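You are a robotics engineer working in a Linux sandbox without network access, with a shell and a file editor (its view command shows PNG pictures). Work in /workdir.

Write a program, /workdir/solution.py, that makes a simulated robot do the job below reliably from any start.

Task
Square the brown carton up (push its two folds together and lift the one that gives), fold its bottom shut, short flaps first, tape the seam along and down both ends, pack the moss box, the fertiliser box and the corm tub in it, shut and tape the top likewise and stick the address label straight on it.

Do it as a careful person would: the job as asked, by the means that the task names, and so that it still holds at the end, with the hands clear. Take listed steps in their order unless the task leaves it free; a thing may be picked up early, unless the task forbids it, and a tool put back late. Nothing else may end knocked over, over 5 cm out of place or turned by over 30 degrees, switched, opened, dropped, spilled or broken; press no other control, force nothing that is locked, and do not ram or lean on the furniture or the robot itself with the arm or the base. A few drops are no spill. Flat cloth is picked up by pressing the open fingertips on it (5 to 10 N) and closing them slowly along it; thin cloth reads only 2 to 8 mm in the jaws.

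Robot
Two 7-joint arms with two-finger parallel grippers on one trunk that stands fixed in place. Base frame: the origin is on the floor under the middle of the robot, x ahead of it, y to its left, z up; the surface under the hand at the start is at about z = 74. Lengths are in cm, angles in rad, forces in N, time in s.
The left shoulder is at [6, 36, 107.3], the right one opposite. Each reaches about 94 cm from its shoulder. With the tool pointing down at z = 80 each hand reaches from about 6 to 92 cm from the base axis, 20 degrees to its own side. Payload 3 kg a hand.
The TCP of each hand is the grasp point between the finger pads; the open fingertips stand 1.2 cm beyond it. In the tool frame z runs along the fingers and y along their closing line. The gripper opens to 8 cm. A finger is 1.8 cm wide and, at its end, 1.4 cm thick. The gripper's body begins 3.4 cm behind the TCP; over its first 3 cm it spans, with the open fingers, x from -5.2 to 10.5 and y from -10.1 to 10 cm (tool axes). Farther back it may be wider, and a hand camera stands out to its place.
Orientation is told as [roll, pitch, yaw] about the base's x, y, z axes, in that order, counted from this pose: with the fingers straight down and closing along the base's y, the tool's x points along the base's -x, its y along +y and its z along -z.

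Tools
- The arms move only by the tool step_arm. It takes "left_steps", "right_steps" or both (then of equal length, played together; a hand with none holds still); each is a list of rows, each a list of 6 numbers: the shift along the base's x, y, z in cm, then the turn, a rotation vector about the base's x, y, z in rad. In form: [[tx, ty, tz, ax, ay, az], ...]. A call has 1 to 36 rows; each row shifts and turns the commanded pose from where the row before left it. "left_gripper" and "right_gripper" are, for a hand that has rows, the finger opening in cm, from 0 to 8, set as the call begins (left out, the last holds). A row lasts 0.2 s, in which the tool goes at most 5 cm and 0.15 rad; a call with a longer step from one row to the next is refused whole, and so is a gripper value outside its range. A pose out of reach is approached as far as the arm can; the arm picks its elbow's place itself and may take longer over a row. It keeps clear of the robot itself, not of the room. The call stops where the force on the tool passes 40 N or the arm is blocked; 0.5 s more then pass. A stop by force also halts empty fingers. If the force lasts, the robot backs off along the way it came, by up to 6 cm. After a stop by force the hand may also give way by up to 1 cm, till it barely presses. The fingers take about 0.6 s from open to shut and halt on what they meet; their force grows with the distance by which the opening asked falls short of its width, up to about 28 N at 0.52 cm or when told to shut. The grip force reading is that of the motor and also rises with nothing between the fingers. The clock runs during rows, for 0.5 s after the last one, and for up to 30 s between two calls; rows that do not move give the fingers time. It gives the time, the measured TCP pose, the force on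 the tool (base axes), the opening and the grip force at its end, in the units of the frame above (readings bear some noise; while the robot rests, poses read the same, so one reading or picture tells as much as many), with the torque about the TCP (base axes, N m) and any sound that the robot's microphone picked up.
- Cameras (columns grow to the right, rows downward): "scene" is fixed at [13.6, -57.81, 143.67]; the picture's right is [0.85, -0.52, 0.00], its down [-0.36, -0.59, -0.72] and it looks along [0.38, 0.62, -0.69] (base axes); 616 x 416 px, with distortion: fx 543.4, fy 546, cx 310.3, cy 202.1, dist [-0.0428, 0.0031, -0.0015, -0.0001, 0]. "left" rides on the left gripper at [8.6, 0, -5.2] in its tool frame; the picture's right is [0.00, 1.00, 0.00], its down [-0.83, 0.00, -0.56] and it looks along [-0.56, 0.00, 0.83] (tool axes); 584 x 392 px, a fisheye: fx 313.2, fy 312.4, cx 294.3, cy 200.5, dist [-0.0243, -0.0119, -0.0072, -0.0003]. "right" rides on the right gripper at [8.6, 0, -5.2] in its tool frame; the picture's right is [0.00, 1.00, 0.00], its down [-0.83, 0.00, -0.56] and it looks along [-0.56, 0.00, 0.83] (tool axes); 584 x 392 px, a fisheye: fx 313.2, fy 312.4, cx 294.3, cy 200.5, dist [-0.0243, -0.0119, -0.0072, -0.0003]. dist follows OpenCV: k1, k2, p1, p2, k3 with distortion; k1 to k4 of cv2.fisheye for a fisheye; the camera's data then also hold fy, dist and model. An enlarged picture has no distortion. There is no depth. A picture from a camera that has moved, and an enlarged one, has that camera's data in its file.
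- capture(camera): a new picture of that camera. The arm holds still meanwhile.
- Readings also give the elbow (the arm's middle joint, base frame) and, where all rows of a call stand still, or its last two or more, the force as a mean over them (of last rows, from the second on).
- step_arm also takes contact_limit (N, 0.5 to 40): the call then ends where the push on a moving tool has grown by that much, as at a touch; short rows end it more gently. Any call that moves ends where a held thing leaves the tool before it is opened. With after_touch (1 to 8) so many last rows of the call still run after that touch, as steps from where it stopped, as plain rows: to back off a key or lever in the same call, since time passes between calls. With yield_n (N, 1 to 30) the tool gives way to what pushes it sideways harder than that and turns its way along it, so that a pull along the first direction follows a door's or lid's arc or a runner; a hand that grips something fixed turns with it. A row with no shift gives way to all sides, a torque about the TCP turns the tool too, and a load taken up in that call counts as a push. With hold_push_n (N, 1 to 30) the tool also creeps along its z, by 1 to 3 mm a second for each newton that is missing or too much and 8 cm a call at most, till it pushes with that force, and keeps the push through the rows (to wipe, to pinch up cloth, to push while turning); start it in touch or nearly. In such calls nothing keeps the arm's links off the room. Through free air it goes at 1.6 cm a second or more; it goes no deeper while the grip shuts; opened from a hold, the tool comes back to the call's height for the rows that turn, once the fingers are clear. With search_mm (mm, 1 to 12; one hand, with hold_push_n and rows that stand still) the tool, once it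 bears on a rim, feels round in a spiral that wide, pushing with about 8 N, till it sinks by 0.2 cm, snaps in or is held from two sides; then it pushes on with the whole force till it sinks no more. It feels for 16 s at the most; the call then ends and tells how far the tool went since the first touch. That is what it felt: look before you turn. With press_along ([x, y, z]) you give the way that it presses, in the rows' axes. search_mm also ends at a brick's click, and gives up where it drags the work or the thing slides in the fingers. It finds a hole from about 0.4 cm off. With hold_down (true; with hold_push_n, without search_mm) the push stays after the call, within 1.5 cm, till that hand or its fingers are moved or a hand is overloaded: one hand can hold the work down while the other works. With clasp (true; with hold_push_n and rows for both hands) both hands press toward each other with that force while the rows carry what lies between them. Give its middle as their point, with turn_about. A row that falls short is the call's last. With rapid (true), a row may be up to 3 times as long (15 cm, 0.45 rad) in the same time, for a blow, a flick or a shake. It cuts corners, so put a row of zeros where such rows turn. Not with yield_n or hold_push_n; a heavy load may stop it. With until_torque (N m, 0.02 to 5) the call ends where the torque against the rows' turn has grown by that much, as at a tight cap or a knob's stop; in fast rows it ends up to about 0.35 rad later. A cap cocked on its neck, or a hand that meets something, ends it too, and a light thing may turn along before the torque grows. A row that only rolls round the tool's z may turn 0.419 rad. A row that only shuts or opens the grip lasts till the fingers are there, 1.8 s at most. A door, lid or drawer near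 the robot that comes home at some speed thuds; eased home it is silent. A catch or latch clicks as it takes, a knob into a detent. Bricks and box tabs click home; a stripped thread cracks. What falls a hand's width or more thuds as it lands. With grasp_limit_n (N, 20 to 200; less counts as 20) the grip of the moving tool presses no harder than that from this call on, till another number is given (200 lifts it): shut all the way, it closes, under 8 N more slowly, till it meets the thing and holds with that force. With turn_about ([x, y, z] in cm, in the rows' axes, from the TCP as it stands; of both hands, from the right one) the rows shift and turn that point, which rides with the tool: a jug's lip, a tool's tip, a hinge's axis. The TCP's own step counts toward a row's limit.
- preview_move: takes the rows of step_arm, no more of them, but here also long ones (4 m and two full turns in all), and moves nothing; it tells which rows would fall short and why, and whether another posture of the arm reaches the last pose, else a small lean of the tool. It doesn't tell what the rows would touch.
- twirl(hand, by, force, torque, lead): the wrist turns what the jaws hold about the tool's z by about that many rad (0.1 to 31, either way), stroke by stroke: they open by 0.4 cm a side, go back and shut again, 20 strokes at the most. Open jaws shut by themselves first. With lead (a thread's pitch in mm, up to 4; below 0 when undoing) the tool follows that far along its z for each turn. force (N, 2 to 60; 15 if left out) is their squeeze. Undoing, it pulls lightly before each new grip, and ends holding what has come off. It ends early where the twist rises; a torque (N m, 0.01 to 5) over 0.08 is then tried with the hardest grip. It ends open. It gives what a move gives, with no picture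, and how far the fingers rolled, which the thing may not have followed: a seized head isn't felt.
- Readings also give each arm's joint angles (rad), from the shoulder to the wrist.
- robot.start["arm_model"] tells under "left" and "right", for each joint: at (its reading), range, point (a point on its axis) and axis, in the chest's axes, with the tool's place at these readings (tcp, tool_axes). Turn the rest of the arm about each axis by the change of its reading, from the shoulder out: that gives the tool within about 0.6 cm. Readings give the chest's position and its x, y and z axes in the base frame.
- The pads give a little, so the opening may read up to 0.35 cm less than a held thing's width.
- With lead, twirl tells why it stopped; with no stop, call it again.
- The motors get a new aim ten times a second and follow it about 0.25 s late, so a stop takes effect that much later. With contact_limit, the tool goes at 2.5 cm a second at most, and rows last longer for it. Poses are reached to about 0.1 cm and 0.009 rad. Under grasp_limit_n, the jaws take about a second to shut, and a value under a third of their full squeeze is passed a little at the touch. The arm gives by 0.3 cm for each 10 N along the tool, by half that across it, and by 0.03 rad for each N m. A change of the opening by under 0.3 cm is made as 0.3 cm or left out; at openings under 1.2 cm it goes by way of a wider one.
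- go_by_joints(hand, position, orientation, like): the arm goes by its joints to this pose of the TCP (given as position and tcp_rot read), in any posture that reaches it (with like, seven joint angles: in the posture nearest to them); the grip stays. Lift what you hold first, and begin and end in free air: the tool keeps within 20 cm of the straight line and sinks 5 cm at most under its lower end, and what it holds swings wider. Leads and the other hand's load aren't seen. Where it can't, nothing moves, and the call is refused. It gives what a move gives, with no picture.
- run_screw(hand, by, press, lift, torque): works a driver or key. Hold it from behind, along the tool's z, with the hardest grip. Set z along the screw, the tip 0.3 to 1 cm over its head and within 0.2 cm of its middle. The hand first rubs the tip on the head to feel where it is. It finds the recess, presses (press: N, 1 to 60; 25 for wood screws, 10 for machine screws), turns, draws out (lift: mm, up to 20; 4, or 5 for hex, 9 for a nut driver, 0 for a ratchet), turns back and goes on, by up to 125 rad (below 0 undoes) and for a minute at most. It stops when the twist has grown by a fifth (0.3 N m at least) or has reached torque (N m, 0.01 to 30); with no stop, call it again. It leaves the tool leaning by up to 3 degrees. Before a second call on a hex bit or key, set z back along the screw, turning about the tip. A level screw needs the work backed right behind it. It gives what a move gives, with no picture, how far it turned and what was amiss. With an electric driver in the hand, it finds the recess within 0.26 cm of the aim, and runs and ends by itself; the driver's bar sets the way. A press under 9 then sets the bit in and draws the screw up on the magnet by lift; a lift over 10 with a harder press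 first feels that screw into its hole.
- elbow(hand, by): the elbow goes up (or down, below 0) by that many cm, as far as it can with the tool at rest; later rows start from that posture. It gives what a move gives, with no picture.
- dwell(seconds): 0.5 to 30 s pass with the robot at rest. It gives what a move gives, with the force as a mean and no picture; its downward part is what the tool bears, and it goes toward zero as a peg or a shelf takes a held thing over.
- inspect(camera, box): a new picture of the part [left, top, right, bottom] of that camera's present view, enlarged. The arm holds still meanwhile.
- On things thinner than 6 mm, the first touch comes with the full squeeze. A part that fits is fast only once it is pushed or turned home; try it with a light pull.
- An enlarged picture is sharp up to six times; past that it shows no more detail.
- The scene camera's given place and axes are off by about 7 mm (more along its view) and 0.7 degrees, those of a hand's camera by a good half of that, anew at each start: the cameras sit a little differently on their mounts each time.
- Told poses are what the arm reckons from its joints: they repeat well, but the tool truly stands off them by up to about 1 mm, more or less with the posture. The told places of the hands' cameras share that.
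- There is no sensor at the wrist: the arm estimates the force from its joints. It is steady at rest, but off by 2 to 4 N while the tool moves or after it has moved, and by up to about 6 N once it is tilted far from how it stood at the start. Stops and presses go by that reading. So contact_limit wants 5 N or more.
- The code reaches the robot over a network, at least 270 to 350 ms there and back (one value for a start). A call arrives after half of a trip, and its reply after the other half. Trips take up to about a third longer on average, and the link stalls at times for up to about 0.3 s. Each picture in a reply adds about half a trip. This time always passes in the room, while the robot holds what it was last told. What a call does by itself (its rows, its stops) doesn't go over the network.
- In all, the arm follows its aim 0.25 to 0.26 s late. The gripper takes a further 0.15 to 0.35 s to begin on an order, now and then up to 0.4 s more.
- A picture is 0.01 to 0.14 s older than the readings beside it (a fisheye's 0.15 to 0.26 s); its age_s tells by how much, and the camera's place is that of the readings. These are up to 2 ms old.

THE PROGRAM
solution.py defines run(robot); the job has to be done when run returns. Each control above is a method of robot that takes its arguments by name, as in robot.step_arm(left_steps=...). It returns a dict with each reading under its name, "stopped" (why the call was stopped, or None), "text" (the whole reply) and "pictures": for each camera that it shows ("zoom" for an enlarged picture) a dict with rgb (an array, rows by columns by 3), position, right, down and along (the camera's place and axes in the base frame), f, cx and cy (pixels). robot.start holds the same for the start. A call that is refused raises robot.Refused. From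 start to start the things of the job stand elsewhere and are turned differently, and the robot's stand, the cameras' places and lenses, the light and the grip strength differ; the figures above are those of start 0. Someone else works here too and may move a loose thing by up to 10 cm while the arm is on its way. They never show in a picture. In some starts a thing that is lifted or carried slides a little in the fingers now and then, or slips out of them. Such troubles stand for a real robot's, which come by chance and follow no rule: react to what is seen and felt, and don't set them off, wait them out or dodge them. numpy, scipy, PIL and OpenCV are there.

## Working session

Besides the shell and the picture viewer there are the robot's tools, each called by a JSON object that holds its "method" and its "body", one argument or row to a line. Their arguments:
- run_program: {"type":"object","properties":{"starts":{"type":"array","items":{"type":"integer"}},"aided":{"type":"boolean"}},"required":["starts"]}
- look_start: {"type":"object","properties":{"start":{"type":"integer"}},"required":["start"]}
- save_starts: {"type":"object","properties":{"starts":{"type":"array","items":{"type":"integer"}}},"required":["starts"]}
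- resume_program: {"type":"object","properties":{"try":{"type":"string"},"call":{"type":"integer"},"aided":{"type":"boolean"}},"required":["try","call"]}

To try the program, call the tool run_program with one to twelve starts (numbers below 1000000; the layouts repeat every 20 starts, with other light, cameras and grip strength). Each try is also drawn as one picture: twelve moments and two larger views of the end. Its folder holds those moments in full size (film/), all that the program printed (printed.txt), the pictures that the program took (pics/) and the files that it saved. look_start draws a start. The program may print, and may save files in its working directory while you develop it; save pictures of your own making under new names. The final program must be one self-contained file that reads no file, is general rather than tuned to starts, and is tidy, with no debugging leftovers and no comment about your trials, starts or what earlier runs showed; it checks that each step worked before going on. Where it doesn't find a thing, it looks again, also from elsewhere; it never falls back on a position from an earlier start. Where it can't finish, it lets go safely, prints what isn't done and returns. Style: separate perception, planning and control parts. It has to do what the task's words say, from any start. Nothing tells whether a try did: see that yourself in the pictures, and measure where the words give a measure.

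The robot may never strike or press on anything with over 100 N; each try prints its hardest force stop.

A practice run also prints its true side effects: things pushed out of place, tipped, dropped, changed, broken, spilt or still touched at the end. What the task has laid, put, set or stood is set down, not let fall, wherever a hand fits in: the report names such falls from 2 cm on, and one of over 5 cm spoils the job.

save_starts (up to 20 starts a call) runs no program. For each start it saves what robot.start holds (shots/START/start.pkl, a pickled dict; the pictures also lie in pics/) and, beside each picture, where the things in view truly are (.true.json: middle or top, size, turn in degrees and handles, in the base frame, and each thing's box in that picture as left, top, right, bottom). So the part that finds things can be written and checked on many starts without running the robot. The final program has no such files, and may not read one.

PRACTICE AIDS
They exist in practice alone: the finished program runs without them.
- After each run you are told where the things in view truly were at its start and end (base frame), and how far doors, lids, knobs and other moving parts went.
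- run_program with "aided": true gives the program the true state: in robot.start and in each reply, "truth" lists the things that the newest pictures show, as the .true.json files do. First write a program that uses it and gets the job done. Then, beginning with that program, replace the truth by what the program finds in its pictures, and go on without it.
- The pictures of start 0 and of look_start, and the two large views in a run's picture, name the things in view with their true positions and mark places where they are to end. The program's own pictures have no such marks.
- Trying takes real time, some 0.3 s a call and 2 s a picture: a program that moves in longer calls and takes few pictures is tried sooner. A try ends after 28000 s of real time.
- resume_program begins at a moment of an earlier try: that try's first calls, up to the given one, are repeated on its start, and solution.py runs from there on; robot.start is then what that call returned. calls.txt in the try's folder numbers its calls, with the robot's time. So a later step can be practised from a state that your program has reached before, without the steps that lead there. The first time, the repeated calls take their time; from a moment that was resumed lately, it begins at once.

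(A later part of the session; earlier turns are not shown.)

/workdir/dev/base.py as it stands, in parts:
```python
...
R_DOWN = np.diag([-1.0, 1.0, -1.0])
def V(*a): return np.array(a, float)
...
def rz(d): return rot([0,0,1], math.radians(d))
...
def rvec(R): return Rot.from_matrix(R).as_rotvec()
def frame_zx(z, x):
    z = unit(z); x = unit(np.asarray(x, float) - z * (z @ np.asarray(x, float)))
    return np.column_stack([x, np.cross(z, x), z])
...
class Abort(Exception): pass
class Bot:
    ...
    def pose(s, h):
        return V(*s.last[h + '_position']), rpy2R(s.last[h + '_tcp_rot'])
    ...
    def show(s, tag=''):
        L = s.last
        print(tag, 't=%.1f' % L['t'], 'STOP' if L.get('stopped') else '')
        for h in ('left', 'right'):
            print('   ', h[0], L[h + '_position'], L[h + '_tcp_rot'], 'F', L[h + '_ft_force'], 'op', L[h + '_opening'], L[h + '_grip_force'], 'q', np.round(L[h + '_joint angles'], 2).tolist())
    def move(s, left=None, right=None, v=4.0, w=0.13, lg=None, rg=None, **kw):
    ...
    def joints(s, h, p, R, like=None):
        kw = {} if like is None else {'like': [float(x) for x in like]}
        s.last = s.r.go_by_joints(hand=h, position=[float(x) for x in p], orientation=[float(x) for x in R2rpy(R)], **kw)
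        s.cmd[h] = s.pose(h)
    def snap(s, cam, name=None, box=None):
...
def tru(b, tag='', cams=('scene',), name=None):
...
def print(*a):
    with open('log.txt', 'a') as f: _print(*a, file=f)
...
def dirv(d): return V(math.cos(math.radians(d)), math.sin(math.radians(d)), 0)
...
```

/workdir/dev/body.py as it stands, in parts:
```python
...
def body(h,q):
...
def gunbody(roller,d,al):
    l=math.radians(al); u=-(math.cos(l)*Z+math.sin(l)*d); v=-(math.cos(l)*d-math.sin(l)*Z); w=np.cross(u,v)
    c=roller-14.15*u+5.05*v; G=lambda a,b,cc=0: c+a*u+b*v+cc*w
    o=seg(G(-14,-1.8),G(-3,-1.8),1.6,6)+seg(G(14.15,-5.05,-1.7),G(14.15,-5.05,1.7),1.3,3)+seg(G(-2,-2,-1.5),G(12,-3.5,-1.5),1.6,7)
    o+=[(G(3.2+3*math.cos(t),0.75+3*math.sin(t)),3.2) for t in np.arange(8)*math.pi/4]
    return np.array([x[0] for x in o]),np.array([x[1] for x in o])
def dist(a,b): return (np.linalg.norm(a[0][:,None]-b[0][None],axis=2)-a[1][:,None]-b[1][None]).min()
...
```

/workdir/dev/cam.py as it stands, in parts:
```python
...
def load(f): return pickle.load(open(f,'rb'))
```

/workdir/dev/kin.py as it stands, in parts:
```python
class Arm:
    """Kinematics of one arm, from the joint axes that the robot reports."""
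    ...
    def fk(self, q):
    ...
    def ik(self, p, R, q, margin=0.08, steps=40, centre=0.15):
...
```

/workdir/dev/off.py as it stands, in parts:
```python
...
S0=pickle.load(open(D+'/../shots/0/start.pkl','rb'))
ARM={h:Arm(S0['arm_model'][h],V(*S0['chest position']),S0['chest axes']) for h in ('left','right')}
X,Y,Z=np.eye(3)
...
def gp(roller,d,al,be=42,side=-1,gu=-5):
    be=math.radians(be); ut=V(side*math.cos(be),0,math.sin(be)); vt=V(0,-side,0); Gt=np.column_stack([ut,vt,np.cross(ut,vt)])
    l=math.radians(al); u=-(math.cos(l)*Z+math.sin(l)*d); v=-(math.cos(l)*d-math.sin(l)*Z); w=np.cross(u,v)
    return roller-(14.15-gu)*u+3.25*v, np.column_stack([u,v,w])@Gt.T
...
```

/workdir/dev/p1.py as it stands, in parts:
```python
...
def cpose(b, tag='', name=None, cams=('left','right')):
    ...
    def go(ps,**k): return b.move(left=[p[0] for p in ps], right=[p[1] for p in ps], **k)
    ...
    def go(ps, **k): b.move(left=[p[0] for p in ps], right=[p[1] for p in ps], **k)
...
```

```bash
cd /workdir && cat dev/r1.py; tail -5 runs/020_start16/calls.txt | cut -c1-200; tail -12 runs/020_start16/log.txt | cut -c1-260; ls runs/022_start16; sed -n '1,30p' runs/022_start16/log.txt | cut -c1-220
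```

```text
def run(robot):
    try: main(Bot(robot), robot)
    except Abort: pass
def main(b, robot):
    T = truth0(robot)['brown carton']
    c = V(*T['centre']); c[2]=74; e=dirv(T['yaw'])
    drag(b, c, e, V(44,-9,74), -Y)
    T = tru(b,'dragged', cams=('scene','right'))['brown carton']
    c = V(*T['centre']); c[2]=74; e=dirv(T['yaw'])
    square(b,c,e)
    m,e,t = cpose(b,'sq')
    to_sides(b,m,e); b.show()
    turn(b,m,e,(11.05,6.85),None,(0,2),1,V(50,-19,0),-Y)
    m,e,t = cpose(b,'up',name='up')
    short_flaps(b,m,e,74+15.6)
74 160.2 s capture
75 160.9 s capture
76 165.0 s step_arm
77 165.3 s capture
78 165.9 s capture
   m [ 50.35 -19.2   85.1 ] e [ 0.1  -0.99 -0.  ] t [-0. -0. -1.]
 t=135.0 
    l [36.82, -14.78, 106.0] [-0.007, 0.96, -3.042] F [0.1, -0.2, -0.4] op 4.04 0.1 q [0.75, 0.12, 0.51, 2.11, -1.21, 1.1, -1.09]
    r [62.57, -27.66, 108.84] [-0.002, -0.351, -3.04] F [0.3, -0.6, 2.0] op 4.0 0.0 q [0.04, 0.29, 0.12, 1.59, -0.01, 1.61, -3.08]
## l25 C[43.7, -19.7, 85.1] y-85.0 t90 BBF=20 BTF=0 BW=90.2 FBF=19.3 FTF=0.9 LBF=80.6 LTF=0 LW=89.8 RBF=80.9 RW=89.8  FL [-9.1, -4.2, 3.1] FR [8.8, -1.3, 3.9]
## l35 C[43.6, -19.7, 85.1] y-85.0 t90 BBF=22.7 BTF=-0.4 BW=90.1 FBF=22.6 FTF=1.3 LBF=81.3 LTF=0 LW=89.9 RBF=81.4 RW=89.9  FL [-17.0, -2.2, 7.9] FR [19.0, 0.7, 8.0]
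## l50 C[44.6, -19.5, 85.7] y-85.0 t92 BBF=55.8 BTF=3.2 BW=90.8 FBF=32.6 FTF=0 LBF=86.5 LW=89.2 RBF=87.5 RTF=-0 RW=89.2  FL [-10.9, -3.3, 1.1] FR [9.1, -1.2, 3.0]
## l80 C[44.5, -19.5, 85.1] y-85.0 t90 BBF=73.9 BTF=1.8 BW=90.8 FBF=59.9 FTF=3 LBF=88.3 LW=89.2 RBF=88.7 RTF=-0 RW=89.2  FL [-5.3, -4.4, 13.3] FR [5.9, -0.7, 7.0]
## l95 C[44.4, -19.5, 85.1] y-85.0 t90 BBF=86.8 BTF=1.4 BW=90.8 FBF=78.8 FTF=3.4 LBF=89.4 LW=89.2 RBF=89.4 RTF=-0 RW=89.2  FL [-1.0, -5.5, 12.4] FR [2.6, -1.5, 9.0]
## l92 C[44.4, -19.5, 85.1] y-85.0 t90 BBF=87.6 BTF=1.3 BW=90.8 FBF=83.3 FTF=3.4 LBF=89.4 LW=89.2 RBF=89.5 RTF=-0 RW=89.2  FL [-2.5, -2.5, 9.8] FR [2.5, -1.6, 7.9]
## lrel C[45.1, -19.6, 85.1] y-84.0 t90 BBF=50.8 BTF=1.8 BW=91 FBF=47.8 FTF=-0.1 LBF=87 RBF=87.3 RTF=-0 RW=89  FL [0.6, -0.1, -1.7] FR [0.5, -1.7, 1.6]
   m [ 51.75 -19.    85.1 ] e [ 0.1  -0.99  0.  ] t [-0. -0. -1.]
a20.png
a40.png
a60.png
a75.png
calls.txt
film
film.png
l-20.png
l-40.png
l0.png
l20.png
l40.png
l55.png
log.txt
pics
printed.txt
solution.py
up.png
## gun C[45.1, -19.6, 85.1] y-84.0 t90 BBF=50.8 BW=91 FBF=47.8 LBF=87 LW=89 RBF=87.3 RTF=-0 RW=89  FL [-0.3, -2.0, -1.4] FR [1.2, 1.0, 0.1]
## a20 [('green tape g', [-12.2, 1.7, 4.6], 2.0, 20)] F [0.3, -1.2, -3.9] M [-0.01, 0.39, -0.01] op 2.21 23.0 []
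## a40 [('green tape g', [-9.8, 1.7, 8.6], 2.0, 40)] F [-0.6, -0.2, -2.5] M [-0.11, 0.16, -0.23] op 2.21 23.1 []
## a60 [('green tape g', [-6.2, 1.7, 11.5], 2.0, 61)] F [0.2, -0.2, -3.5] M [-0.21, 0.18, -0.05] op 2.21 22.9 []
## a75 [('green tape g', [-5.7, 1.6, 11.7], 2.0, 63)] F [-1.0, -0.2, -3.9] M [-0.18, 0.18, -0.16] op 2.21 22.4 []
## up [('green tape g', [-5.3, 1.7, 11.9], 2.0, 65)] F [0.3, 0.1, -3.4] M [-0.24, 0.26, -0.03] op 2.21 22.9 []
 t=197.5 
    l [37.96, -2.83, 109.4] [0.005, 0.959, -3.042] F [0.3, -2.0, 0.6] op 7.03 0.2 q [0.64, -0.28, 0.43, 2.46, -1.11, 0.85, -1.22]
    r [52.39, -44.3, 113.75] [0.004, -0.003, 0.032] F [0.3, 0.1, -3.4] op 2.21 22.9 q [-0.1, -0.28, -0.07, 2.2, -0.02, 1.22, -0.2]
## lean20 [('green tape g', [-5.2, 1.7, 12.0], 39.0, 67)] F [0.9, -1.5, -3.6] M [-0.2, 0.43, 0.04] op 2.21 22.9 []
## lean40 [('green tape g', [-5.2, 1.6, 12.0], 57.0, 71)] F [2.3, 1.1, -3.0] M [-0.87, 0.63, 0.02] op 2.21 22.7 []
## lean55 [('green tape g', [-5.2, 1.5, 12.1], 63.0, 76)] F [2.7, -1.5, -4.6] M [-0.55, 0.5, 0.07] op 2.21 23.3 []
## lean0 [('green tape g', [-4.7, 1.6, 12.2], 3.0, 68)] F [1.6, -0.3, -3.4] M [-0.09, 0.29, -0.08] op 2.21 23.3 []
## lean-20 [('green tape g', [-4.7, 1.6, 12.3], -38.0, 70)] F [0.6, -1.5, -4.8] M [0.22, 0.14, -0.01] op 2.21 22.9 []
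## lean-40 [('green tape g', [-4.7, 1.7, 12.3], -56.0, 74)] F [0.7, -2.6, -3.9] M [0.66, 0.18, -0.14] op 2.21 23.1 []
## lean0 [('green tape g', [-3.7, 1.7, 12.7], 2.0, 73)] F [1.8, 0.2, -3.8] M [-0.14, 0.28, -0.02] op 2.19 23.0 []
```

```bash
cd /workdir && cat > dev/g.py <<'E'
def setG(b,be,gu):
    be=math.radians(be); u=V(-math.cos(be),0,math.sin(be)); v=V(0,1,0)
    b.G=np.column_stack([u,v,np.cross(u,v)]); b.roller=(14.15-gu)*u-3.25*v
def inhand(b, cams=('left','scene'), name=None, set=True):
    for cam in cams:
        rep = b.r.capture(camera=cam)
        if name: cv2.imwrite(name + '_'+cam+'.png', rep['pictures'][cam]['rgb'][:, :, ::-1])
        G = [x for x in rep['truth'] if 'tape gun' in x['name']]
        if G: break
    else: print('   no gun seen'); return
    G=G[0]
    p,R = b.pose('right'); c=(V(*G['centre'])-p)@R
    be=math.atan2(c[2],-c[0])
    if set: setG(b,math.degrees(be),-math.hypot(c[0],c[2]))
    print('   beta %.1f len %.2f vy %.2f'%(math.degrees(be),math.hypot(c[0],c[2]),c[1]), G['yaw'],G['tilt'],[ (x['name'],x) for x in rep['truth'] if 'tape' in x['name'] and 'gun' not in x['name']])
def gpose(b, roller, d, al):
    l=math.radians(al); u=-(math.cos(l)*Z+math.sin(l)*d); v=-(math.cos(l)*d-math.sin(l)*Z)
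    R=np.column_stack([u,v,np.cross(u,v)])@b.G.T
    return roller-R@b.roller, R
def say(b,tag):
    L=b.last; print('  ',tag,'FR',L['right_ft_force'],'M',L['right_moment'],'op',L['right_opening'],'FL',L['left_ft_force'],[l for l in L['text'].split('\n') if 'sound' in l.lower() or 'hear' in l.lower()])
def under(i,p,tau):
    t=math.radians(tau); R=frame_zx(math.sin(t)*i-math.cos(t)*Z, -(math.cos(t)*i+math.sin(t)*Z))
    return p-R@V(0.85,0,1.2),R
def pick_gun(b,gu=-4.2,be=17):
    b.joints('right',V(50,-42,104),R_DOWN,like=[0,0,0,2.2,0,1,0])
    G = tru(b,'gun',cams=('right',))['green tape gun']
    g = V(*G['centre']); u = dirv(G['yaw']); v = np.cross(Z,u); t=math.radians(be)
    P = g + gu*u - 1.8*v; R = frame_zx(math.sin(t)*u-math.cos(t)*Z, -u)
    b.move(right=(P+8*Z,R), rg=4.5)
    b.move(right=(P+2*Z,R), v=2); b.move(right=(P,R), v=0.3); say(b,'at')
    b.move(right=(P,R), rg=0); b.last=b.r.dwell(seconds=1); say(b,'grip')
    b.move(right=(P+3*Z,R), v=0.5); say(b,'up')
    b.move(right=(P+28*Z,R), v=2); inhand(b,('right',),name='up')
E
cat > dev/r2.py <<'E'
def run(robot):
    try: main(Bot(robot), robot)
    except Abort: pass
def main(b, robot):
    m=V(51.75,-19,85.1); d=dirv(-84); top=m+4.8*Z; f=np.cross(Z,d)
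    p,R=b.cmd['left']; p2,R2=b.cmd['right']
    b.move(left=(p+V(-3,12,12),R), right=(p2+V(0,-10,12),R2))
    pick_gun(b)
    P=lambda s,z,al=31: gpose(b,top+s*d+z*Z,d,al)
    i=rz(25)@f
    L=lambda z,s=5.5,o=0: under(i,top+s*d+z*Z-o*f,52)
    b.joints('left',*L(14,-14,10),like=[1.8,1.2,-1.1,1.4,0.1,0.95,1.55]); b.show()
    b.move(right=[P(20,14,0)],v=2); b.show(); inhand(b,('right',))
    b.move(right=[P(-15,8),P(-14,-3)],v=2); b.show(); inhand(b,('right',),name='w')
    b.snap('scene','s1'); b.snap('left','l1')
E
./mk dev/base.py dev/p1.py dev/g.py dev/r2.py
cat > /tmp/h3.py <<'E'
exec(open('/workdir/dev/body.py').read())
def under(i,p,tau):
    t=math.radians(tau); R=frame_zx(math.sin(t)*i-math.cos(t)*Z, -(math.cos(t)*i+math.sin(t)*Z))
    return p-R@V(0.85,0,1.2),R
m=V(51.75,-19,85.1); d=dirv(-84); top=m+4.8*Z; f=np.cross(Z,d); i=rz(25)@f
L=lambda z,s=5.5,o=0: under(i,top+s*d+z*Z-o*f,52)
q=[1.8,1.2,-1.1,1.4,0.1,0.95,1.55]
qr,ok=ARM['right'].ik(*gp(top-14*d-3*Z,d,31,21,-1,-4.2),[-0.1, 0.6, 0.5, 1.5, 0.4, 2.2, 0.1])
for a in ((0,),(6,),(10,5,8),(10,0,14),(14,-14,10),(10,-14,16),(8,-8,16)):
    q,ok=ARM['left'].ik(*L(*a),q); print(a,ok,np.round(q,1),round(dist(body('left',q),body('right',qr)),1),round(dist(body('left',q),gunbody(top-14*d-3*Z,d,31)),1))
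E
python3 /tmp/h3.py
```

```text
(0,) True [ 1.7  1.3 -1.2  1.2  0.2  1.1  1.6] 7.3 8.5
(6,) True [ 1.8  1.3 -1.2  1.2  0.3  1.2  1.5] 3.9 7.1
(10, 5, 8) True [ 2.   1.3 -1.3  1.3  0.3  1.2  1.5] 0.0 11.1
(10, 0, 14) True [ 2.3  1.2 -1.4  1.7  0.3  1.2  1.5] -0.1 12.4
(14, -14, 10) True [ 2.5  1.1 -1.6  2.2  0.3  0.9  1.3] 6.8 6.3
(10, -14, 16) True [ 2.7  1.3 -1.6  2.2  0.4  1.   1.3] 10.6 11.7
(8, -8, 16) True [ 2.5  1.3 -1.5  2.   0.4  1.1  1.4] 5.4 11.9
```

```bash
cd /workdir && python3 - <<'E'
s=open('dev/r2.py').read()
s=s.split("    b.joints('left'")[0]+'''    b.joints('left',*L(12,-14,14),like=[2.5,1.1,-1.6,2.2,0.3,0.9,1.3]); b.show()
    b.move(right=[P(20,16,0)],v=2); b.show(); inhand(b,('right',))
    b.move(right=[P(-14,14)],v=2); b.show(); inhand(b,('right',),name='w')
    b.snap('scene','s1'); b.snap('left','l1')
    b.move(left=[L(6,-4,6),L(6)],v=2,lg=8); b.snap('left','l2')
    b.move(left=[L(1)],v=0.6); b.move(left=[L(-0.5)],v=0.2); say(b,'hold'); cpose(b,'hold',cams=('left','scene'),name='h')
    b.move(right=[P(-14,-3)],v=2); b.show(); inhand(b,('right',)); b.snap('scene','s2'); b.snap('left','l3')
'''
open('dev/r2.py','w').write(s)
E
./mk dev/base.py dev/p1.py dev/g.py dev/r2.py
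```

```text
(no output)
```

{"method": "resume_program", "body": {
  "try": "020_start16",
  "call": 78,
  "aided": true
}}

```text
start 16: the program crashed; ended at 192 s after 12 calls; force stops 0; side effects: cp gun is still touched; picture: runs/032_start16/film.png
truly, at the start (base frame, cm): brown carton middle [46.3, -8.7, 74.2], turned -107.0 degrees; moss box middle [50.7, 20.8, 76.0], turned -178.0 degrees; brown carton inside top [42.5, -7.5, 80.8], turned -107.0 degrees; fertiliser box middle [50.4, 8.2, 75.5], turned 41.0 degrees; corm tub middle [40.1, 19.6, 76.6], turned 119.0 degrees; address label middle [63.3, 18.0, 81.5], turned -85.0 degrees; brown carton back top flap middle [50.1, -23.4, 75.0], turned to 0.0 degrees (shut 90.0, open 0.0); brown carton right top flap middle [48.7, -26.6, 74.4], turned to -0.0 degrees (shut 90.0, open 0.0); brown carton back wall middle [42.6, -21.1, 75.0], turned to 178.0 degrees (shut 90.0, open 0.0); label feeder middle [67.2, 18.3, 77.7], turned -85.0 degrees; brown carton front top flap middle [53.9, -11.0, 74.2], turned to 0.0 degrees (shut 90.0, open 0.0); brown carton right wall middle [41.5, -24.5, 74.4], turned to 2.0 degrees (shut 90.0, open 0.0); brown carton left top flap middle [54.5, -7.5, 74.8], turned to 0.0 degrees (shut 90.0, open 0.0); green tape gun middle [51.8, -42.9, 76.9], turned 2.0 degrees; brown carton left wall middle [47.3, -5.3, 74.8], turned to 2.0 degrees (shut 90.0, open 0.0); brown carton back bottom flap middle [35.0, -18.8, 75.0], turned to 0.0 degrees (shut 90.0, open 0.0)
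truly, at the end (base frame, cm): brown carton middle [45.1, -19.6, 85.1], turned -84.0 degrees; moss box middle [50.7, 20.8, 76.0], turned -178.0 degrees; brown carton inside top [51.7, -18.9, 89.1], turned -84.0 degrees; fertiliser box middle [56.1, 6.1, 75.5], turned 39.0 degrees; corm tub middle [40.1, 19.6, 76.6], turned 119.0 degrees; address label middle [63.3, 18.0, 81.5], turned -85.0 degrees; green tape gun middle [51.8, -43.0, 104.7], turned 2.0 degrees; brown carton right bottom flap middle [52.5, -25.8, 89.5], turned to 87.3 degrees (shut 90.0, open 0.0); brown carton right wall middle [52.8, -29.1, 85.1], turned to 89.0 degrees (shut 90.0, open 0.0); brown carton front bottom flap middle [47.5, -19.3, 91.9], turned to 47.8 degrees (shut 90.0, open 0.0); brown carton left bottom flap middle [51.0, -12.1, 89.5], turned to 87.0 degrees (shut 90.0, open 0.0); square post middle [61.7, -59.5, 83.2], turned -90.0 degrees; brown carton back bottom flap middle [55.8, -18.6, 91.8], turned to 50.8 degrees (shut 90.0, open 0.0); brown carton right top flap middle [52.8, -29.1, 77.7], turned to -0.0 degrees (shut 90.0, open 0.0); seedling pot middle [44.5, -59.5, 78.0], turned 170.0 degrees; seedling pot middle [53.0, -59.5, 78.0], turned -170.0 degrees
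truly, parts that move: brown carton back top flap turns from 90 (shut) to 0 (open) degrees: 0 at the start, 0 to 1.8 on the way, 1.8 at the end; brown carton right top flap turns from 90 (shut) to 0 (open) degrees: -0 at the start, -0 to -0 on the way, -0 at the end; brown carton back wall turns from 90 (shut) to 0 (open) degrees: 178 at the start, 91 to 178 on the way, 91 at the end; brown carton front top flap turns from 90 (shut) to 0 (open) degrees: 0 at the start, -0.1 to 0 on the way, -0.1 at the end; brown carton right wall turns from 90 (shut) to 0 (open) degrees: 2 at the start, 2 to 89 on the way, 89 at the end; brown carton left top flap turns from 90 (shut) to 0 (open) degrees: 0 at the start, 0 to 0 on the way, 0 at the end; brown carton left wall turns from 90 (shut) to 0 (open) degrees: 2 at the start, 2 to 2 on the way, 2 at the end; brown carton back bottom flap turns from 90 (shut) to 0 (open) degrees: 0 at the start, 0 to 50.8 on the way, 50.8 at the end
Traceback (most recent call last):
  File "solution.py", line 293, in run
    try: main(Bot(robot), robot)
         ~~~~^^^^^^^^^^^^^^^^^^^
  File "solution.py", line 303, in main
    b.joints('left',*L(12,-14,14),like=[2.5,1.1,-1.6,2.2,0.3,0.9,1.3]); b.show()
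    ~~~~~~~~^^^^^^^^^^^^^^^^^^^^^^^^^^^^^^^^^^^^^^^^^^^^^^^^^^^^^^^^^^
  File "solution.py", line 79, in joints
    s.last = s.r.go_by_joints(hand=h, position=[float(x) for x in p], orientation=[float(x) for x in R2rpy(R)], **kw)
             ~~~~~~~~~~~~~~~~^^^^^^^^^^^^^^^^^^^^^^^^^^^^^^^^^^^^^^^^^^^^^^^^^^^^^^^^^^^^^^^^^^^^^^^^^^^^^^^^^^^^^^^^
Refused: it found no way there; nothing moved
```

```bash
cd /workdir && ./lg; rm -f /tmp/a.png; ./pv 3 0.8 up w s1 l1 l2 s2 l3 h; tail -2 $(./last)/calls.txt
```

```text
## gun C[45.1, -19.6, 85.1] y-84.0 t90 BBF=50.8 BW=91 FBF=47.8 LBF=87 RBF=87.3 RW=89  FL [0.3, -1.4, -1.3] FR [0.9, -0.4, 0.7]
   at FR [1.3, 0.7, 1.6] M [0.04, 0.02, -0.01] op 4.5 FL [-0.8, -1.4, 0.3] []
   grip FR [1.6, 1.0, 1.7] M [-0.14, -0.09, 0.02] op 2.21 FL [-0.8, -1.4, 0.4] []
   up FR [0.0, -1.6, -4.7] M [0.1, 0.09, 0.03] op 2.21 FL [-0.5, -2.0, -0.2] []
   beta 18.4 len 4.20 vy 1.75 2.0 1 []
88 190.9 s step_arm
89 191.2 s capture
```

View /tmp/a.png

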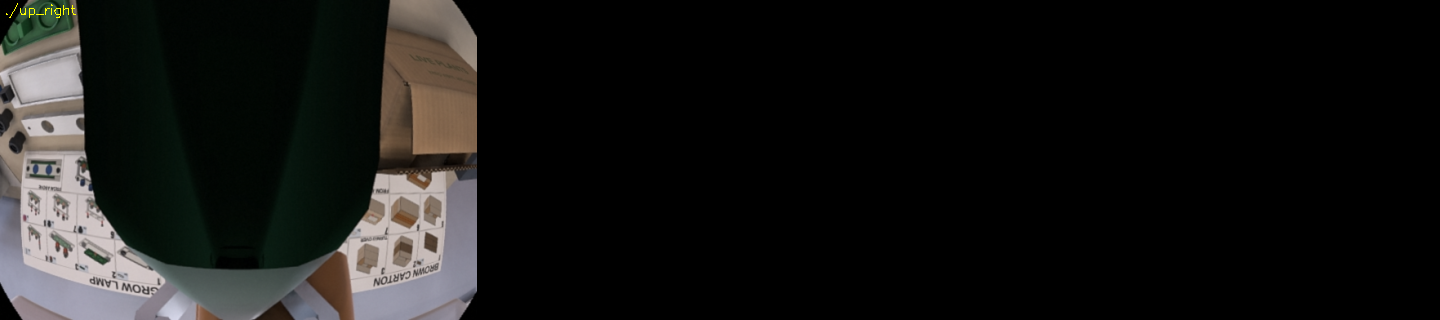

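```bash
cd /workdir && cat > dev/plan.py <<'E'
def chain(a, b, r, n): return [np.r_[a + (b - a) * k, r] for k in np.linspace(0, 1, n)]
HAND_BALLS = np.array(chain(V(0,-7,-7), V(0,7,-7), 3.4, 7) + chain(V(0,0,-21.7), V(0,0,-13.7), 4.8, 3)
    + [[9.3,0,-6.3,2.1],[5.5,0,-7.5,1.2],[-3.5,0,-7.4,2.6],[0,-4.5,-1,1.8],[0,4.5,-1,1.8],[0,0,-1,1.8]])
def balls(arm, q, load=None):
    p, R, P, A = arm.fk(q)
    S, E, W = P[0], P[3], P[4]
    fore = A[4] * np.sign(A[4] @ (W - E))
    o = chain(S, P[2], 6, 6) + chain(E - 5 * A[3], E + 5 * A[3], 6, 3) + chain(W - 38.4 * fore, W - 22.4 * fore, 5.8, 4)
    o += chain(W - 20 * fore + 4 * A[5], W + 8.5 * A[5], 3.8, 6) + chain(W, W + 6 * A[5], 5.3, 2) + chain(W, p - 20.7 * R[:, 2], 5.2, 3)
    t = HAND_BALLS if load is None else np.vstack([HAND_BALLS, load])
    return np.vstack([o, np.c_[p + t[:, :3] @ R.T, t[:, 3]]])
def ballgap(a, b):
    return (np.linalg.norm(a[:, None, :3] - b[None, :, :3], axis=2) - a[:, None, 3] - b[None, :, 3]).min()
def boxgap(a, box):
    c, R, half = box
    d = np.abs((a[:, :3] - c) @ R) - half
    return (np.linalg.norm(np.maximum(d, 0), axis=1) + np.minimum(d.max(axis=1), 0) - a[:, 3]).min()
class Planner:
    def __init__(s, start):
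        s.arm = {h: Arm(start['arm_model'][h], V(*start['chest position']), start['chest axes']) for h in ('left', 'right')}
        s.boxes = {}; s.load = {'left': None, 'right': None}; s.rng = np.random.default_rng(0)
        s.posts = np.array([b for a in s.arm.values() for b in chain(a.point[0] - 28 * Z, a.point[0], 8, 5)])
    def clear(s, h, q, other):
        a = balls(s.arm[h], q, s.load[h])
        own = ballgap(a[20:], a[:6])
        return min([ballgap(a, other) - 3, ballgap(a[12:], s.posts) - 2, own - 2, (a[:, 2] - a[:, 3]).min() - 77] + [boxgap(a, b) for b in s.boxes.values()])
    def route(s, h, q0, q1, other, want=3):
        arm = s.arm[h]
        c0, c1 = s.clear(h, q0, other), s.clear(h, q1, other)
        def free(a, b):
            n = int(np.abs(b - a).max() / 0.07) + 2
            for k in s.rng.permutation(n):
                q = a + (b - a) * k / (n - 1)
                need = min(want, c0 - 0.3 + 4 * np.abs(q - q0).max(), c1 - 0.3 + 4 * np.abs(q - q1).max())
                if s.clear(h, q, other) < need: return False
            return True
        if free(q0, q1): return [q0, q1]
        vias = [np.clip(q0 + (q1 - q0) * s.rng.uniform(0.1, 0.9) + s.rng.normal(0, 1, 7) * s.rng.uniform(0.1, 0.8), arm.lo + 0.2, arm.hi - 0.2) for _ in range(500)]
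        vias.sort(key=lambda q: np.linalg.norm(q - q0) + np.linalg.norm(q - q1))
        heads, tails = [], []
        for q in vias:
            if s.clear(h, q, other) < want: continue
            a, b = free(q0, q), free(q, q1)
            if a and b: return [q0, q, q1]
            if a:
                for t in tails[:5]:
                    if free(q, t): return [q0, q, t, q1]
                heads.append(q)
            if b:
                for t in heads[:5]:
                    if free(t, q): return [q0, t, q, q1]
                tails.append(q)
        return None
    def legs(s, h, a, b):
        arm = s.arm[h]
        P = np.array([arm.fk(a + (b - a) * k)[0] for k in np.linspace(0, 1, 9)])
        off = np.linalg.norm(P - np.linspace(P[0], P[-1], 9), axis=1).max()
        if off < 12 and P[:, 2].min() > min(P[0, 2], P[-1, 2]) - 3: return [b]
        return s.legs(h, a, (a + b) / 2) + s.legs(h, (a + b) / 2, b)
def jq(b, h): return V(*b.last[h + '_joint angles'])
def travel(b, h, p, R, like):
    if not hasattr(b, 'pl'): b.pl = Planner(START)
    pl = b.pl; arm = pl.arm[h]; o = 'left' if h == 'right' else 'right'
    q1, ok = arm.ik(p, R, like, centre=0.05)
    if not ok: print('no ik'); raise Abort()
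    rt = pl.route(h, jq(b, h), q1, balls(pl.arm[o], jq(b, o), pl.load[o]))
    if rt is None: print('no route'); raise Abort()
    qs = [q for a, c in zip(rt, rt[1:]) for q in pl.legs(h, a, c)]
    for q in qs[:-1]:
        b.joints(h, *arm.fk(q)[:2], like=q)
    b.joints(h, p, R, like=q1)
    print('   travel', h, len(rt), len(qs), 'dq', np.round(np.abs(jq(b, h) - q1).max(), 2), np.round(q1, 1).tolist())
E
python3 - <<'E'
import pickle,json
S=pickle.load(open('/workdir/shots/16/start.pkl','rb'))
open('/workdir/dev/start16.py','w').write('START='+repr({k:S[k] for k in ('arm_model','chest position','chest axes')})+'\n')
print(S['chest position'],S['chest axes'])
s=open('/workdir/dev/r2.py').read()
s=s.replace("""    p,R=b.cmd['left']; p2,R2=b.cmd['right']
    b.move(left=(p+V(-3,12,12),R), right=(p2+V(0,-10,12),R2))
    pick_gun(b)
""","""    inhand(b,('right',)); b.pl=Planner(START); b.pl.boxes['c']=(m+2*Z,np.column_stack([d,f,Z]),V(11,7,9))
    b.pl.boxes['g']=(V(55,15,78),np.eye(3),V(20,15,4))
""").replace("b.joints('left',*L(12,-14,14),like=[2.5,1.1,-1.6,2.2,0.3,0.9,1.3])","travel(b,'left',*L(12,-14,14),[-0.64,-1.1,1.54,2.2,0.3,0.9,1.3])")
open('/workdir/dev/r2.py','w').write(s)
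E
cat > mkr <<'E'
#!/bin/bash
cd /workdir; ./mk dev/base.py dev/kin.py dev/plan.py dev/start16.py dev/p1.py dev/g.py dev/r2.py
E
chmod +x mkr; ./mkr
```

```text
[-0.0, -0.0, 107.3] [[1.0, 0.0004, 0.0], [-0.0004, 1.0, 0.0], [0.0, 0.0, 1.0]]
```

{"method": "resume_program", "body": {
  "try": "032_start16",
  "call": 89,
  "aided": true
}}

```text
start 16: the program crashed; ended at 196 s after 3 calls; force stops 0; side effects: cp gun is still touched; picture: runs/033_start16/film.png
truly, at the start (base frame, cm): brown carton middle [46.3, -8.7, 74.2], turned -107.0 degrees; moss box middle [50.7, 20.8, 76.0], turned -178.0 degrees; brown carton inside top [42.5, -7.5, 80.8], turned -107.0 degrees; fertiliser box middle [50.4, 8.2, 75.5], turned 41.0 degrees; corm tub middle [40.1, 19.6, 76.6], turned 119.0 degrees; address label middle [63.3, 18.0, 81.5], turned -85.0 degrees; brown carton back top flap middle [50.1, -23.4, 75.0], turned to 0.0 degrees (shut 90.0, open 0.0); brown carton right top flap middle [48.7, -26.6, 74.4], turned to -0.0 degrees (shut 90.0, open 0.0); brown carton back wall middle [42.6, -21.1, 75.0], turned to 178.0 degrees (shut 90.0, open 0.0); label feeder middle [67.2, 18.3, 77.7], turned -85.0 degrees; brown carton front top flap middle [53.9, -11.0, 74.2], turned to 0.0 degrees (shut 90.0, open 0.0); brown carton right wall middle [41.5, -24.5, 74.4], turned to 2.0 degrees (shut 90.0, open 0.0); brown carton left top flap middle [54.5, -7.5, 74.8], turned to 0.0 degrees (shut 90.0, open 0.0); green tape gun middle [51.8, -42.9, 76.9], turned 2.0 degrees; brown carton left wall middle [47.3, -5.3, 74.8], turned to 2.0 degrees (shut 90.0, open 0.0); brown carton back bottom flap middle [35.0, -18.8, 75.0], turned to 0.0 degrees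 (shut 90.0, open 0.0)
truly, at the end (base frame, cm): brown carton middle [45.1, -19.6, 85.1], turned -84.0 degrees; moss box middle [50.7, 20.8, 76.0], turned -178.0 degrees; brown carton inside top [51.7, -18.9, 89.1], turned -84.0 degrees; fertiliser box middle [56.1, 6.1, 75.5], turned 39.0 degrees; corm tub middle [40.1, 19.6, 76.6], turned 119.0 degrees; address label middle [63.3, 18.0, 81.5], turned -85.0 degrees; green tape gun middle [51.8, -43.0, 104.7], turned 2.0 degrees; brown carton right bottom flap middle [52.5, -25.8, 89.5], turned to 87.3 degrees (shut 90.0, open 0.0); brown carton right wall middle [52.8, -29.1, 85.1], turned to 89.0 degrees (shut 90.0, open 0.0); brown carton front bottom flap middle [47.5, -19.3, 91.9], turned to 47.8 degrees (shut 90.0, open 0.0); square post middle [61.7, -59.5, 83.2], turned -90.0 degrees; brown carton back bottom flap middle [55.8, -18.6, 91.8], turned to 50.8 degrees (shut 90.0, open 0.0); brown carton right top flap middle [52.8, -29.1, 77.7], turned to -0.0 degrees (shut 90.0, open 0.0); seedling pot middle [44.5, -59.5, 78.0], turned 170.0 degrees; seedling pot middle [53.0, -59.5, 78.0], turned -170.0 degrees; square post middle [68.3, -59.5, 83.2], turned -90.0 degrees
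truly, parts that move: brown carton back top flap turns from 90 (shut) to 0 (open) degrees: 0 at the start, 0 to 1.8 on the way, 1.8 at the end; brown carton right top flap turns from 90 (shut) to 0 (open) degrees: -0 at the start, -0 to -0 on the way, -0 at the end; brown carton back wall turns from 90 (shut) to 0 (open) degrees: 178 at the start, 91 to 178 on the way, 91 at the end; brown carton front top flap turns from 90 (shut) to 0 (open) degrees: 0 at the start, -0.1 to 0 on the way, -0.1 at the end; brown carton right wall turns from 90 (shut) to 0 (open) degrees: 2 at the start, 2 to 89 on the way, 89 at the end; brown carton left top flap turns from 90 (shut) to 0 (open) degrees: 0 at the start, 0 to 0 on the way, 0 at the end; brown carton left wall turns from 90 (shut) to 0 (open) degrees: 2 at the start, 2 to 2 on the way, 2 at the end; brown carton back bottom flap turns from 90 (shut) to 0 (open) degrees: 0 at the start, 0 to 50.8 on the way, 50.8 at the end
Traceback (most recent call last):
  File "solution.py", line 413, in run
    try: main(Bot(robot), robot)
         ~~~~^^^^^^^^^^^^^^^^^^^
  File "solution.py", line 422, in main
    travel(b,'left',*L(12,-14,14),[-0.64,-1.1,1.54,2.2,0.3,0.9,1.3]); b.show()
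    ~~~~~~^^^^^^^^^^^^^^^^^^^^^^^^^^^^^^^^^^^^^^^^^^^^^^^^^^^^^^^^^^
  File "solution.py", line 235, in travel
    b.joints(h, p, R, like=q1)
    ~~~~~~~~^^^^^^^^^^^^^^^^^^
  File "solution.py", line 79, in joints
    s.last = s.r.go_by_joints(hand=h, position=[float(x) for x in p], orientation=[float(x) for x in R2rpy(R)], **kw)
             ~~~~~~~~~~~~~~~~^^^^^^^^^^^^^^^^^^^^^^^^^^^^^^^^^^^^^^^^^^^^^^^^^^^^^^^^^^^^^^^^^^^^^^^^^^^^^^^^^^^^^^^^
Refused: it found no way there; nothing moved
```

```bash
cd /workdir && ./lg; rm -f /tmp/a.png; ./pv 3 0.8 s1 l1 l2 s2 l3 h; tail -2 $(./last)/calls.txt
```

```text
   beta 18.2 len 4.18 vy 1.73 2.0 1 []
90 191.9 s capture
91 195.0 s go_by_jointsTraceback (most recent call last):
  File "/workdir/dev/tile.py", line 14, in <module>
    cv2.imwrite(out,np.vstack([np.hstack(T[i:i+cols]) for i in range(0,len(T),cols)]))
                    ~~~~~~~~~^^^^^^^^^^^^^^^^^^^^^^^^^^^^^^^^^^^^^^^^^^^^^^^^^^^^^^^^
    return _nx.concatenate(arrs, 0, dtype=dtype, casting=casting)
           ~~~~~~~~~~~~~~~^^^^^^^^^^^^^^^^^^^^^^^^^^^^^^^^^^^^^^^
ValueError: need at least one array to concatenate
```

View /tmp/a.png

```text
The path /tmp/a.png does not exist. Please provide a valid path.
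```

```bash
cd /workdir && python3 - <<'E'
s=open('dev/plan.py').read()
s=s.split("    for q in qs[:-1]:")[0]+'''    def go(q, depth=0):
        try: b.joints(h, *arm.fk(q)[:2], like=q)
        except b.r.Refused as err:
            q0 = jq(b, h); P, Q = arm.fk(q)[:2]; c = b.pose(h)
            print('   refused', depth, np.round(q0, 2).tolist(), np.round(q, 2).tolist(), np.round(P, 1), round(pl.clear(h, q, balls(pl.arm[o], jq(b, o), pl.load[o])), 1))
            print('      ', b.r.preview_move(**{h + '_steps': [[float(x) for x in np.r_[P - c[0], rvec(Q @ c[1].T)]]]})['text'][:500])
            if depth >= 3: raise Abort()
            go((q0 + q) / 2, depth + 1); go(q, depth + 1)
    for q in qs: go(q)
    b.move(**{h: (p, R)})
    print('   travel', h, len(rt), len(qs), 'dq', np.round(np.abs(jq(b, h) - q1).max(), 2), np.round(q1, 1).tolist())
'''
open('dev/plan.py','w').write(s)
E
./mkr
```

```text
(no output)
```

{"method": "resume_program", "body": {
  "try": "032_start16",
  "call": 89,
  "aided": true
}}

```text
start 16: the program ran to its end; ended at 202 s after 12 calls; force stops 0; side effects: cp gun is still touched; picture: runs/034_start16/film.png
truly, at the start (base frame, cm): brown carton middle [46.3, -8.7, 74.2], turned -107.0 degrees; moss box middle [50.7, 20.8, 76.0], turned -178.0 degrees; brown carton inside top [42.5, -7.5, 80.8], turned -107.0 degrees; fertiliser box middle [50.4, 8.2, 75.5], turned 41.0 degrees; corm tub middle [40.1, 19.6, 76.6], turned 119.0 degrees; address label middle [63.3, 18.0, 81.5], turned -85.0 degrees; brown carton back top flap middle [50.1, -23.4, 75.0], turned to 0.0 degrees (shut 90.0, open 0.0); brown carton right top flap middle [48.7, -26.6, 74.4], turned to -0.0 degrees (shut 90.0, open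 0.0); brown carton back wall middle [42.6, -21.1, 75.0], turned to 178.0 degrees (shut 90.0, open 0.0); label feeder middle [67.2, 18.3, 77.7], turned -85.0 degrees; brown carton front top flap middle [53.9, -11.0, 74.2], turned to 0.0 degrees (shut 90.0, open 0.0); brown carton right wall middle [41.5, -24.5, 74.4], turned to 2.0 degrees (shut 90.0, open 0.0); brown carton left top flap middle [54.5, -7.5, 74.8], turned to 0.0 degrees (shut 90.0, open 0.0); green tape gun middle [51.8, -42.9, 76.9], turned 2.0 degrees; brown carton left wall middle [47.3, -5.3, 74.8], turned to 2.0 degrees (shut 90.0, open 0.0); brown carton back bottom flap middle [35.0, -18.8, 75.0], turned to 0.0 degrees (shut 90.0, open 0.0)
truly, at the end (base frame, cm): brown carton middle [45.1, -19.6, 85.1], turned -84.0 degrees; moss box middle [50.7, 20.8, 76.0], turned -178.0 degrees; brown carton inside top [51.7, -18.9, 89.1], turned -84.0 degrees; fertiliser box middle [56.1, 6.1, 75.5], turned 39.0 degrees; corm tub middle [40.1, 19.6, 76.6], turned 119.0 degrees; address label middle [63.3, 18.0, 81.5], turned -85.0 degrees; green tape gun middle [51.8, -43.0, 104.7], turned 2.0 degrees; brown carton right bottom flap middle [52.5, -25.8, 89.5], turned to 87.3 degrees (shut 90.0, open 0.0); brown carton right wall middle [52.8, -29.1, 85.1], turned to 89.0 degrees (shut 90.0, open 0.0); brown carton front bottom flap middle [47.5, -19.3, 91.9], turned to 47.8 degrees (shut 90.0, open 0.0); brown carton left bottom flap middle [51.0, -12.1, 89.5], turned to 87.0 degrees (shut 90.0, open 0.0); square post middle [61.7, -59.5, 83.2], turned -90.0 degrees; brown carton back bottom flap middle [55.8, -18.6, 91.8], turned to 50.8 degrees (shut 90.0, open 0.0); brown carton left wall middle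 [50.7, -8.8, 85.1], turned to 89.0 degrees (shut 90.0, open 0.0); brown carton right top flap middle [52.8, -29.1, 77.7], turned to -0.0 degrees (shut 90.0, open 0.0); seedling pot middle [44.5, -59.5, 78.0], turned 170.0 degrees
truly, parts that move: brown carton back top flap turns from 90 (shut) to 0 (open) degrees: 0 at the start, 0 to 0 on the way, 0 at the end; brown carton right top flap turns from 90 (shut) to 0 (open) degrees: -0 at the start, -0 to -0 on the way, -0 at the end; brown carton back wall turns from 90 (shut) to 0 (open) degrees: 178 at the start, 178 to 178 on the way, 178 at the end; brown carton front top flap turns from 90 (shut) to 0 (open) degrees: 0 at the start, 0 to 0 on the way, 0 at the end; brown carton right wall turns from 90 (shut) to 0 (open) degrees: 2 at the start, 2 to 89 on the way, 89 at the end; brown carton left top flap turns from 90 (shut) to 0 (open) degrees: 0 at the start, 0 to 0 on the way, 0 at the end; brown carton left wall turns from 90 (shut) to 0 (open) degrees: 2 at the start, 2 to 89 on the way, 89 at the end; brown carton back bottom flap turns from 90 (shut) to 0 (open) degrees: 0 at the start, 0 to 50.8 on the way, 50.8 at the end
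```

```bash
cd /workdir && cat $(./last)/log.txt | cut -c1-420; tail -2 $(./last)/calls.txt
```

```text
   beta 18.4 len 4.19 vy 1.74 2.0 1 []
   refused 0 [0.08, -0.7, 1.0, 2.27, -0.37, 0.97, 0.04] [-0.52, -1.18, 1.53, 2.22, 0.33, 0.97, 1.35] [ 36.   -6.8 103.3] 8.2
       every row is in reach
   refused 1 [-0.22, -0.92, 1.27, 2.24, -0.04, 0.97, 0.71] [-0.52, -1.18, 1.53, 2.22, 0.33, 0.97, 1.35] [ 36.   -6.8 103.3] 8.2
       every row is in reach
   refused 2 [-0.37, -1.04, 1.4, 2.23, 0.13, 0.97, 1.04] [-0.52, -1.18, 1.53, 2.22, 0.33, 0.97, 1.35] [ 36.   -6.8 103.3] 8.2
       every row is in reach
   refused 3 [-0.37, -1.04, 1.4, 2.23, 0.13, 0.97, 1.04] [-0.45, -1.11, 1.47, 2.23, 0.23, 0.97, 1.2] [ 34.3  -7.5 106.8] 10.8
       every row is in reach
96 201.1 s preview_move
97 201.8 s preview_move
```

```bash
cd /workdir && ls $(./last)/film | head -20; python3 - <<'E'
import cv2,glob,subprocess
d=subprocess.check_output('/workdir/last').decode().strip()
im=cv2.imread(d+'/film.png'); print(im.shape)
h=im.shape[0]
cv2.imwrite('/tmp/a.png',im[int(h*0.55):])
E
```

```text
00_191s.png
01_191s.png
02_191s.png
03_201s.png
04_201s.png
05_201s.png
06_201s.png
07_201s.png
08_201s.png
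09_202s.png
10_202s.png
11_202s.png
(1000, 1280, 3)
```

View /tmp/a.png

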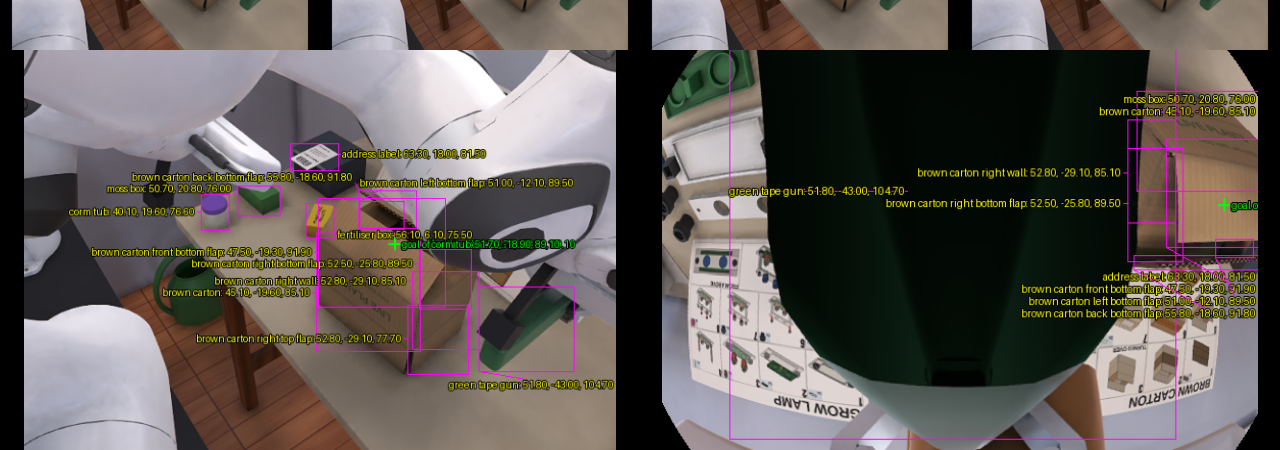

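```bash
cd /workdir && python3 - <<'E'
s=open('dev/plan.py').read()
a=s.index("            q0 = jq(b, h); P, Q"); c=s.index("    for q in qs: go(q)")
s=s[:a]+'''            q0 = jq(b, h); n = int(np.abs(q - q0).max() / 0.12) + 1
            print('   refused -> rows')
            b.move(**{h: [arm.fk(q0 + (q - q0) * k / n)[:2] for k in range(1, n + 1)]})
'''+s[c:]
open('dev/plan.py','w').write(s)
E
./mkr
```

```text
(no output)
```

{"method": "resume_program", "body": {
  "try": "032_start16",
  "call": 89,
  "aided": true
}}

```text
start 16: the program ran to its end; ended at 207 s after 9 calls; force stops 1, the hardest at 66 N; side effects: cp gun is still touched; picture: runs/035_start16/film.png
truly, at the start (base frame, cm): brown carton middle [46.3, -8.7, 74.2], turned -107.0 degrees; moss box middle [50.7, 20.8, 76.0], turned -178.0 degrees; brown carton inside top [42.5, -7.5, 80.8], turned -107.0 degrees; fertiliser box middle [50.4, 8.2, 75.5], turned 41.0 degrees; corm tub middle [40.1, 19.6, 76.6], turned 119.0 degrees; address label middle [63.3, 18.0, 81.5], turned -85.0 degrees; brown carton back top flap middle [50.1, -23.4, 75.0], turned to 0.0 degrees (shut 90.0, open 0.0); brown carton right top flap middle [48.7, -26.6, 74.4], turned to -0.0 degrees (shut 90.0, open 0.0); brown carton back wall middle [42.6, -21.1, 75.0], turned to 178.0 degrees (shut 90.0, open 0.0); label feeder middle [67.2, 18.3, 77.7], turned -85.0 degrees; brown carton front top flap middle [53.9, -11.0, 74.2], turned to 0.0 degrees (shut 90.0, open 0.0); brown carton right wall middle [41.5, -24.5, 74.4], turned to 2.0 degrees (shut 90.0, open 0.0); brown carton left top flap middle [54.5, -7.5, 74.8], turned to 0.0 degrees (shut 90.0, open 0.0); green tape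 gun middle [51.8, -42.9, 76.9], turned 2.0 degrees; brown carton left wall middle [47.3, -5.3, 74.8], turned to 2.0 degrees (shut 90.0, open 0.0); brown carton back bottom flap middle [35.0, -18.8, 75.0], turned to 0.0 degrees (shut 90.0, open 0.0)
truly, at the end (base frame, cm): brown carton middle [45.1, -19.6, 85.1], turned -84.0 degrees; moss box middle [50.7, 20.8, 76.0], turned -178.0 degrees; brown carton inside top [51.7, -18.9, 89.1], turned -84.0 degrees; fertiliser box middle [56.1, 6.1, 75.5], turned 39.0 degrees; corm tub middle [40.1, 19.6, 76.6], turned 119.0 degrees; address label middle [63.3, 18.0, 81.5], turned -85.0 degrees; green tape gun middle [54.4, -34.5, 117.3], turned -2.0 degrees; brown carton front bottom flap middle [47.5, -19.3, 91.9], turned to 47.8 degrees (shut 90.0, open 0.0); brown carton left bottom flap middle [51.0, -12.1, 89.5], turned to 87.0 degrees (shut 90.0, open 0.0); brown carton left wall middle [50.7, -8.8, 85.1], turned to 89.0 degrees (shut 90.0, open 0.0); brown carton back bottom flap middle [55.8, -18.6, 91.8], turned to 50.8 degrees (shut 90.0, open 0.0); brown carton right bottom flap middle [52.5, -25.8, 89.5], turned to 87.3 degrees (shut 90.0, open 0.0); brown carton left top flap middle [50.7, -8.8, 77.7], turned to 0.0 degrees (shut 90.0, open 0.0); brown carton front top flap middle [45.1, -19.6, 77.3], turned to -0.1 degrees (shut 90.0, open 0.0); brown carton back wall middle [58.4, -18.4, 85.1], turned to 91.0 degrees (shut 90.0, open 0.0); brown carton right wall middle [52.8, -29.1, 85.1], turned to 89.0 degrees (shut 90.0, open 0.0)
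truly, parts that move: brown carton back top flap turns from 90 (shut) to 0 (open) degrees: 0 at the start, 0 to 0 on the way, 0 at the end; brown carton right top flap turns from 90 (shut) to 0 (open) degrees: -0 at the start, -0 to -0 on the way, -0 at the end; brown carton back wall turns from 90 (shut) to 0 (open) degrees: 178 at the start, 91 to 178 on the way, 91 at the end; brown carton front top flap turns from 90 (shut) to 0 (open) degrees: 0 at the start, -0.1 to 0 on the way, -0.1 at the end; brown carton right wall turns from 90 (shut) to 0 (open) degrees: 2 at the start, 2 to 89 on the way, 89 at the end; brown carton left top flap turns from 90 (shut) to 0 (open) degrees: 0 at the start, 0 to 0 on the way, 0 at the end; brown carton left wall turns from 90 (shut) to 0 (open) degrees: 2 at the start, 2 to 89 on the way, 89 at the end; brown carton back bottom flap turns from 90 (shut) to 0 (open) degrees: 0 at the start, 0 to 50.8 on the way, 50.8 at the end
```

```bash
cd /workdir && ./lg; rm -f /tmp/a.png; ./pv 3 0.7 s1 l2 s2 l3 h stop; tail -2 $(./last)/calls.txt
```

```text
   beta 18.4 len 4.19 vy 1.74 2.0 1 []
   refused -> rows
   travel left 2 2 dq 0.21 [-0.5, -1.2, 1.5, 2.2, 0.3, 1.0, 1.3]
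 t=201.7 
    l [36.08, -6.73, 103.29] [-0.003, -0.914, 0.537] F [-0.4, -1.2, -0.1] op 7.03 0.1 q [-0.52, -1.01, 1.56, 2.24, 0.12, 0.92, 1.5]
    r [47.68, -44.89, 104.81] [0.002, -0.297, 0.035] F [1.1, 1.0, -4.7] op 2.21 23.0 q [-0.34, -0.48, 0.12, 2.7, 0.22, 0.64, -0.42]
stopped: stopped in row 12 (right hand): the force on the tool passed its limit at 66 N (the readings are from after the stop); t
 t=205.2 STOP
    l [35.94, -6.73, 103.33] [-0.003, -0.915, 0.536] F [-0.4, -1.4, 0.3] op 7.03 0.1 q [-0.51, -1.01, 1.56, 2.24, 0.12, 0.92, 1.5]
    r [53.47, -36.16, 123.25] [-0.022, 1.115, 0.088] F [0.1, -0.6, 0.5] op 2.21 22.6 q [-0.14, 0.61, 0.32, 0.89, -0.2, 2.78, -0.0]
## stop C[45.1, -19.6, 85.1] y-84.0 t90 BBF=50.8 BW=91 FBF=47.8 LBF=87 LW=89 RBF=87.3 RW=89  FL [-0.4, -1.4, 0.3] FR [0.1, -0.6, 0.5]
96 206.2 s capture
97 206.7 s capture
```

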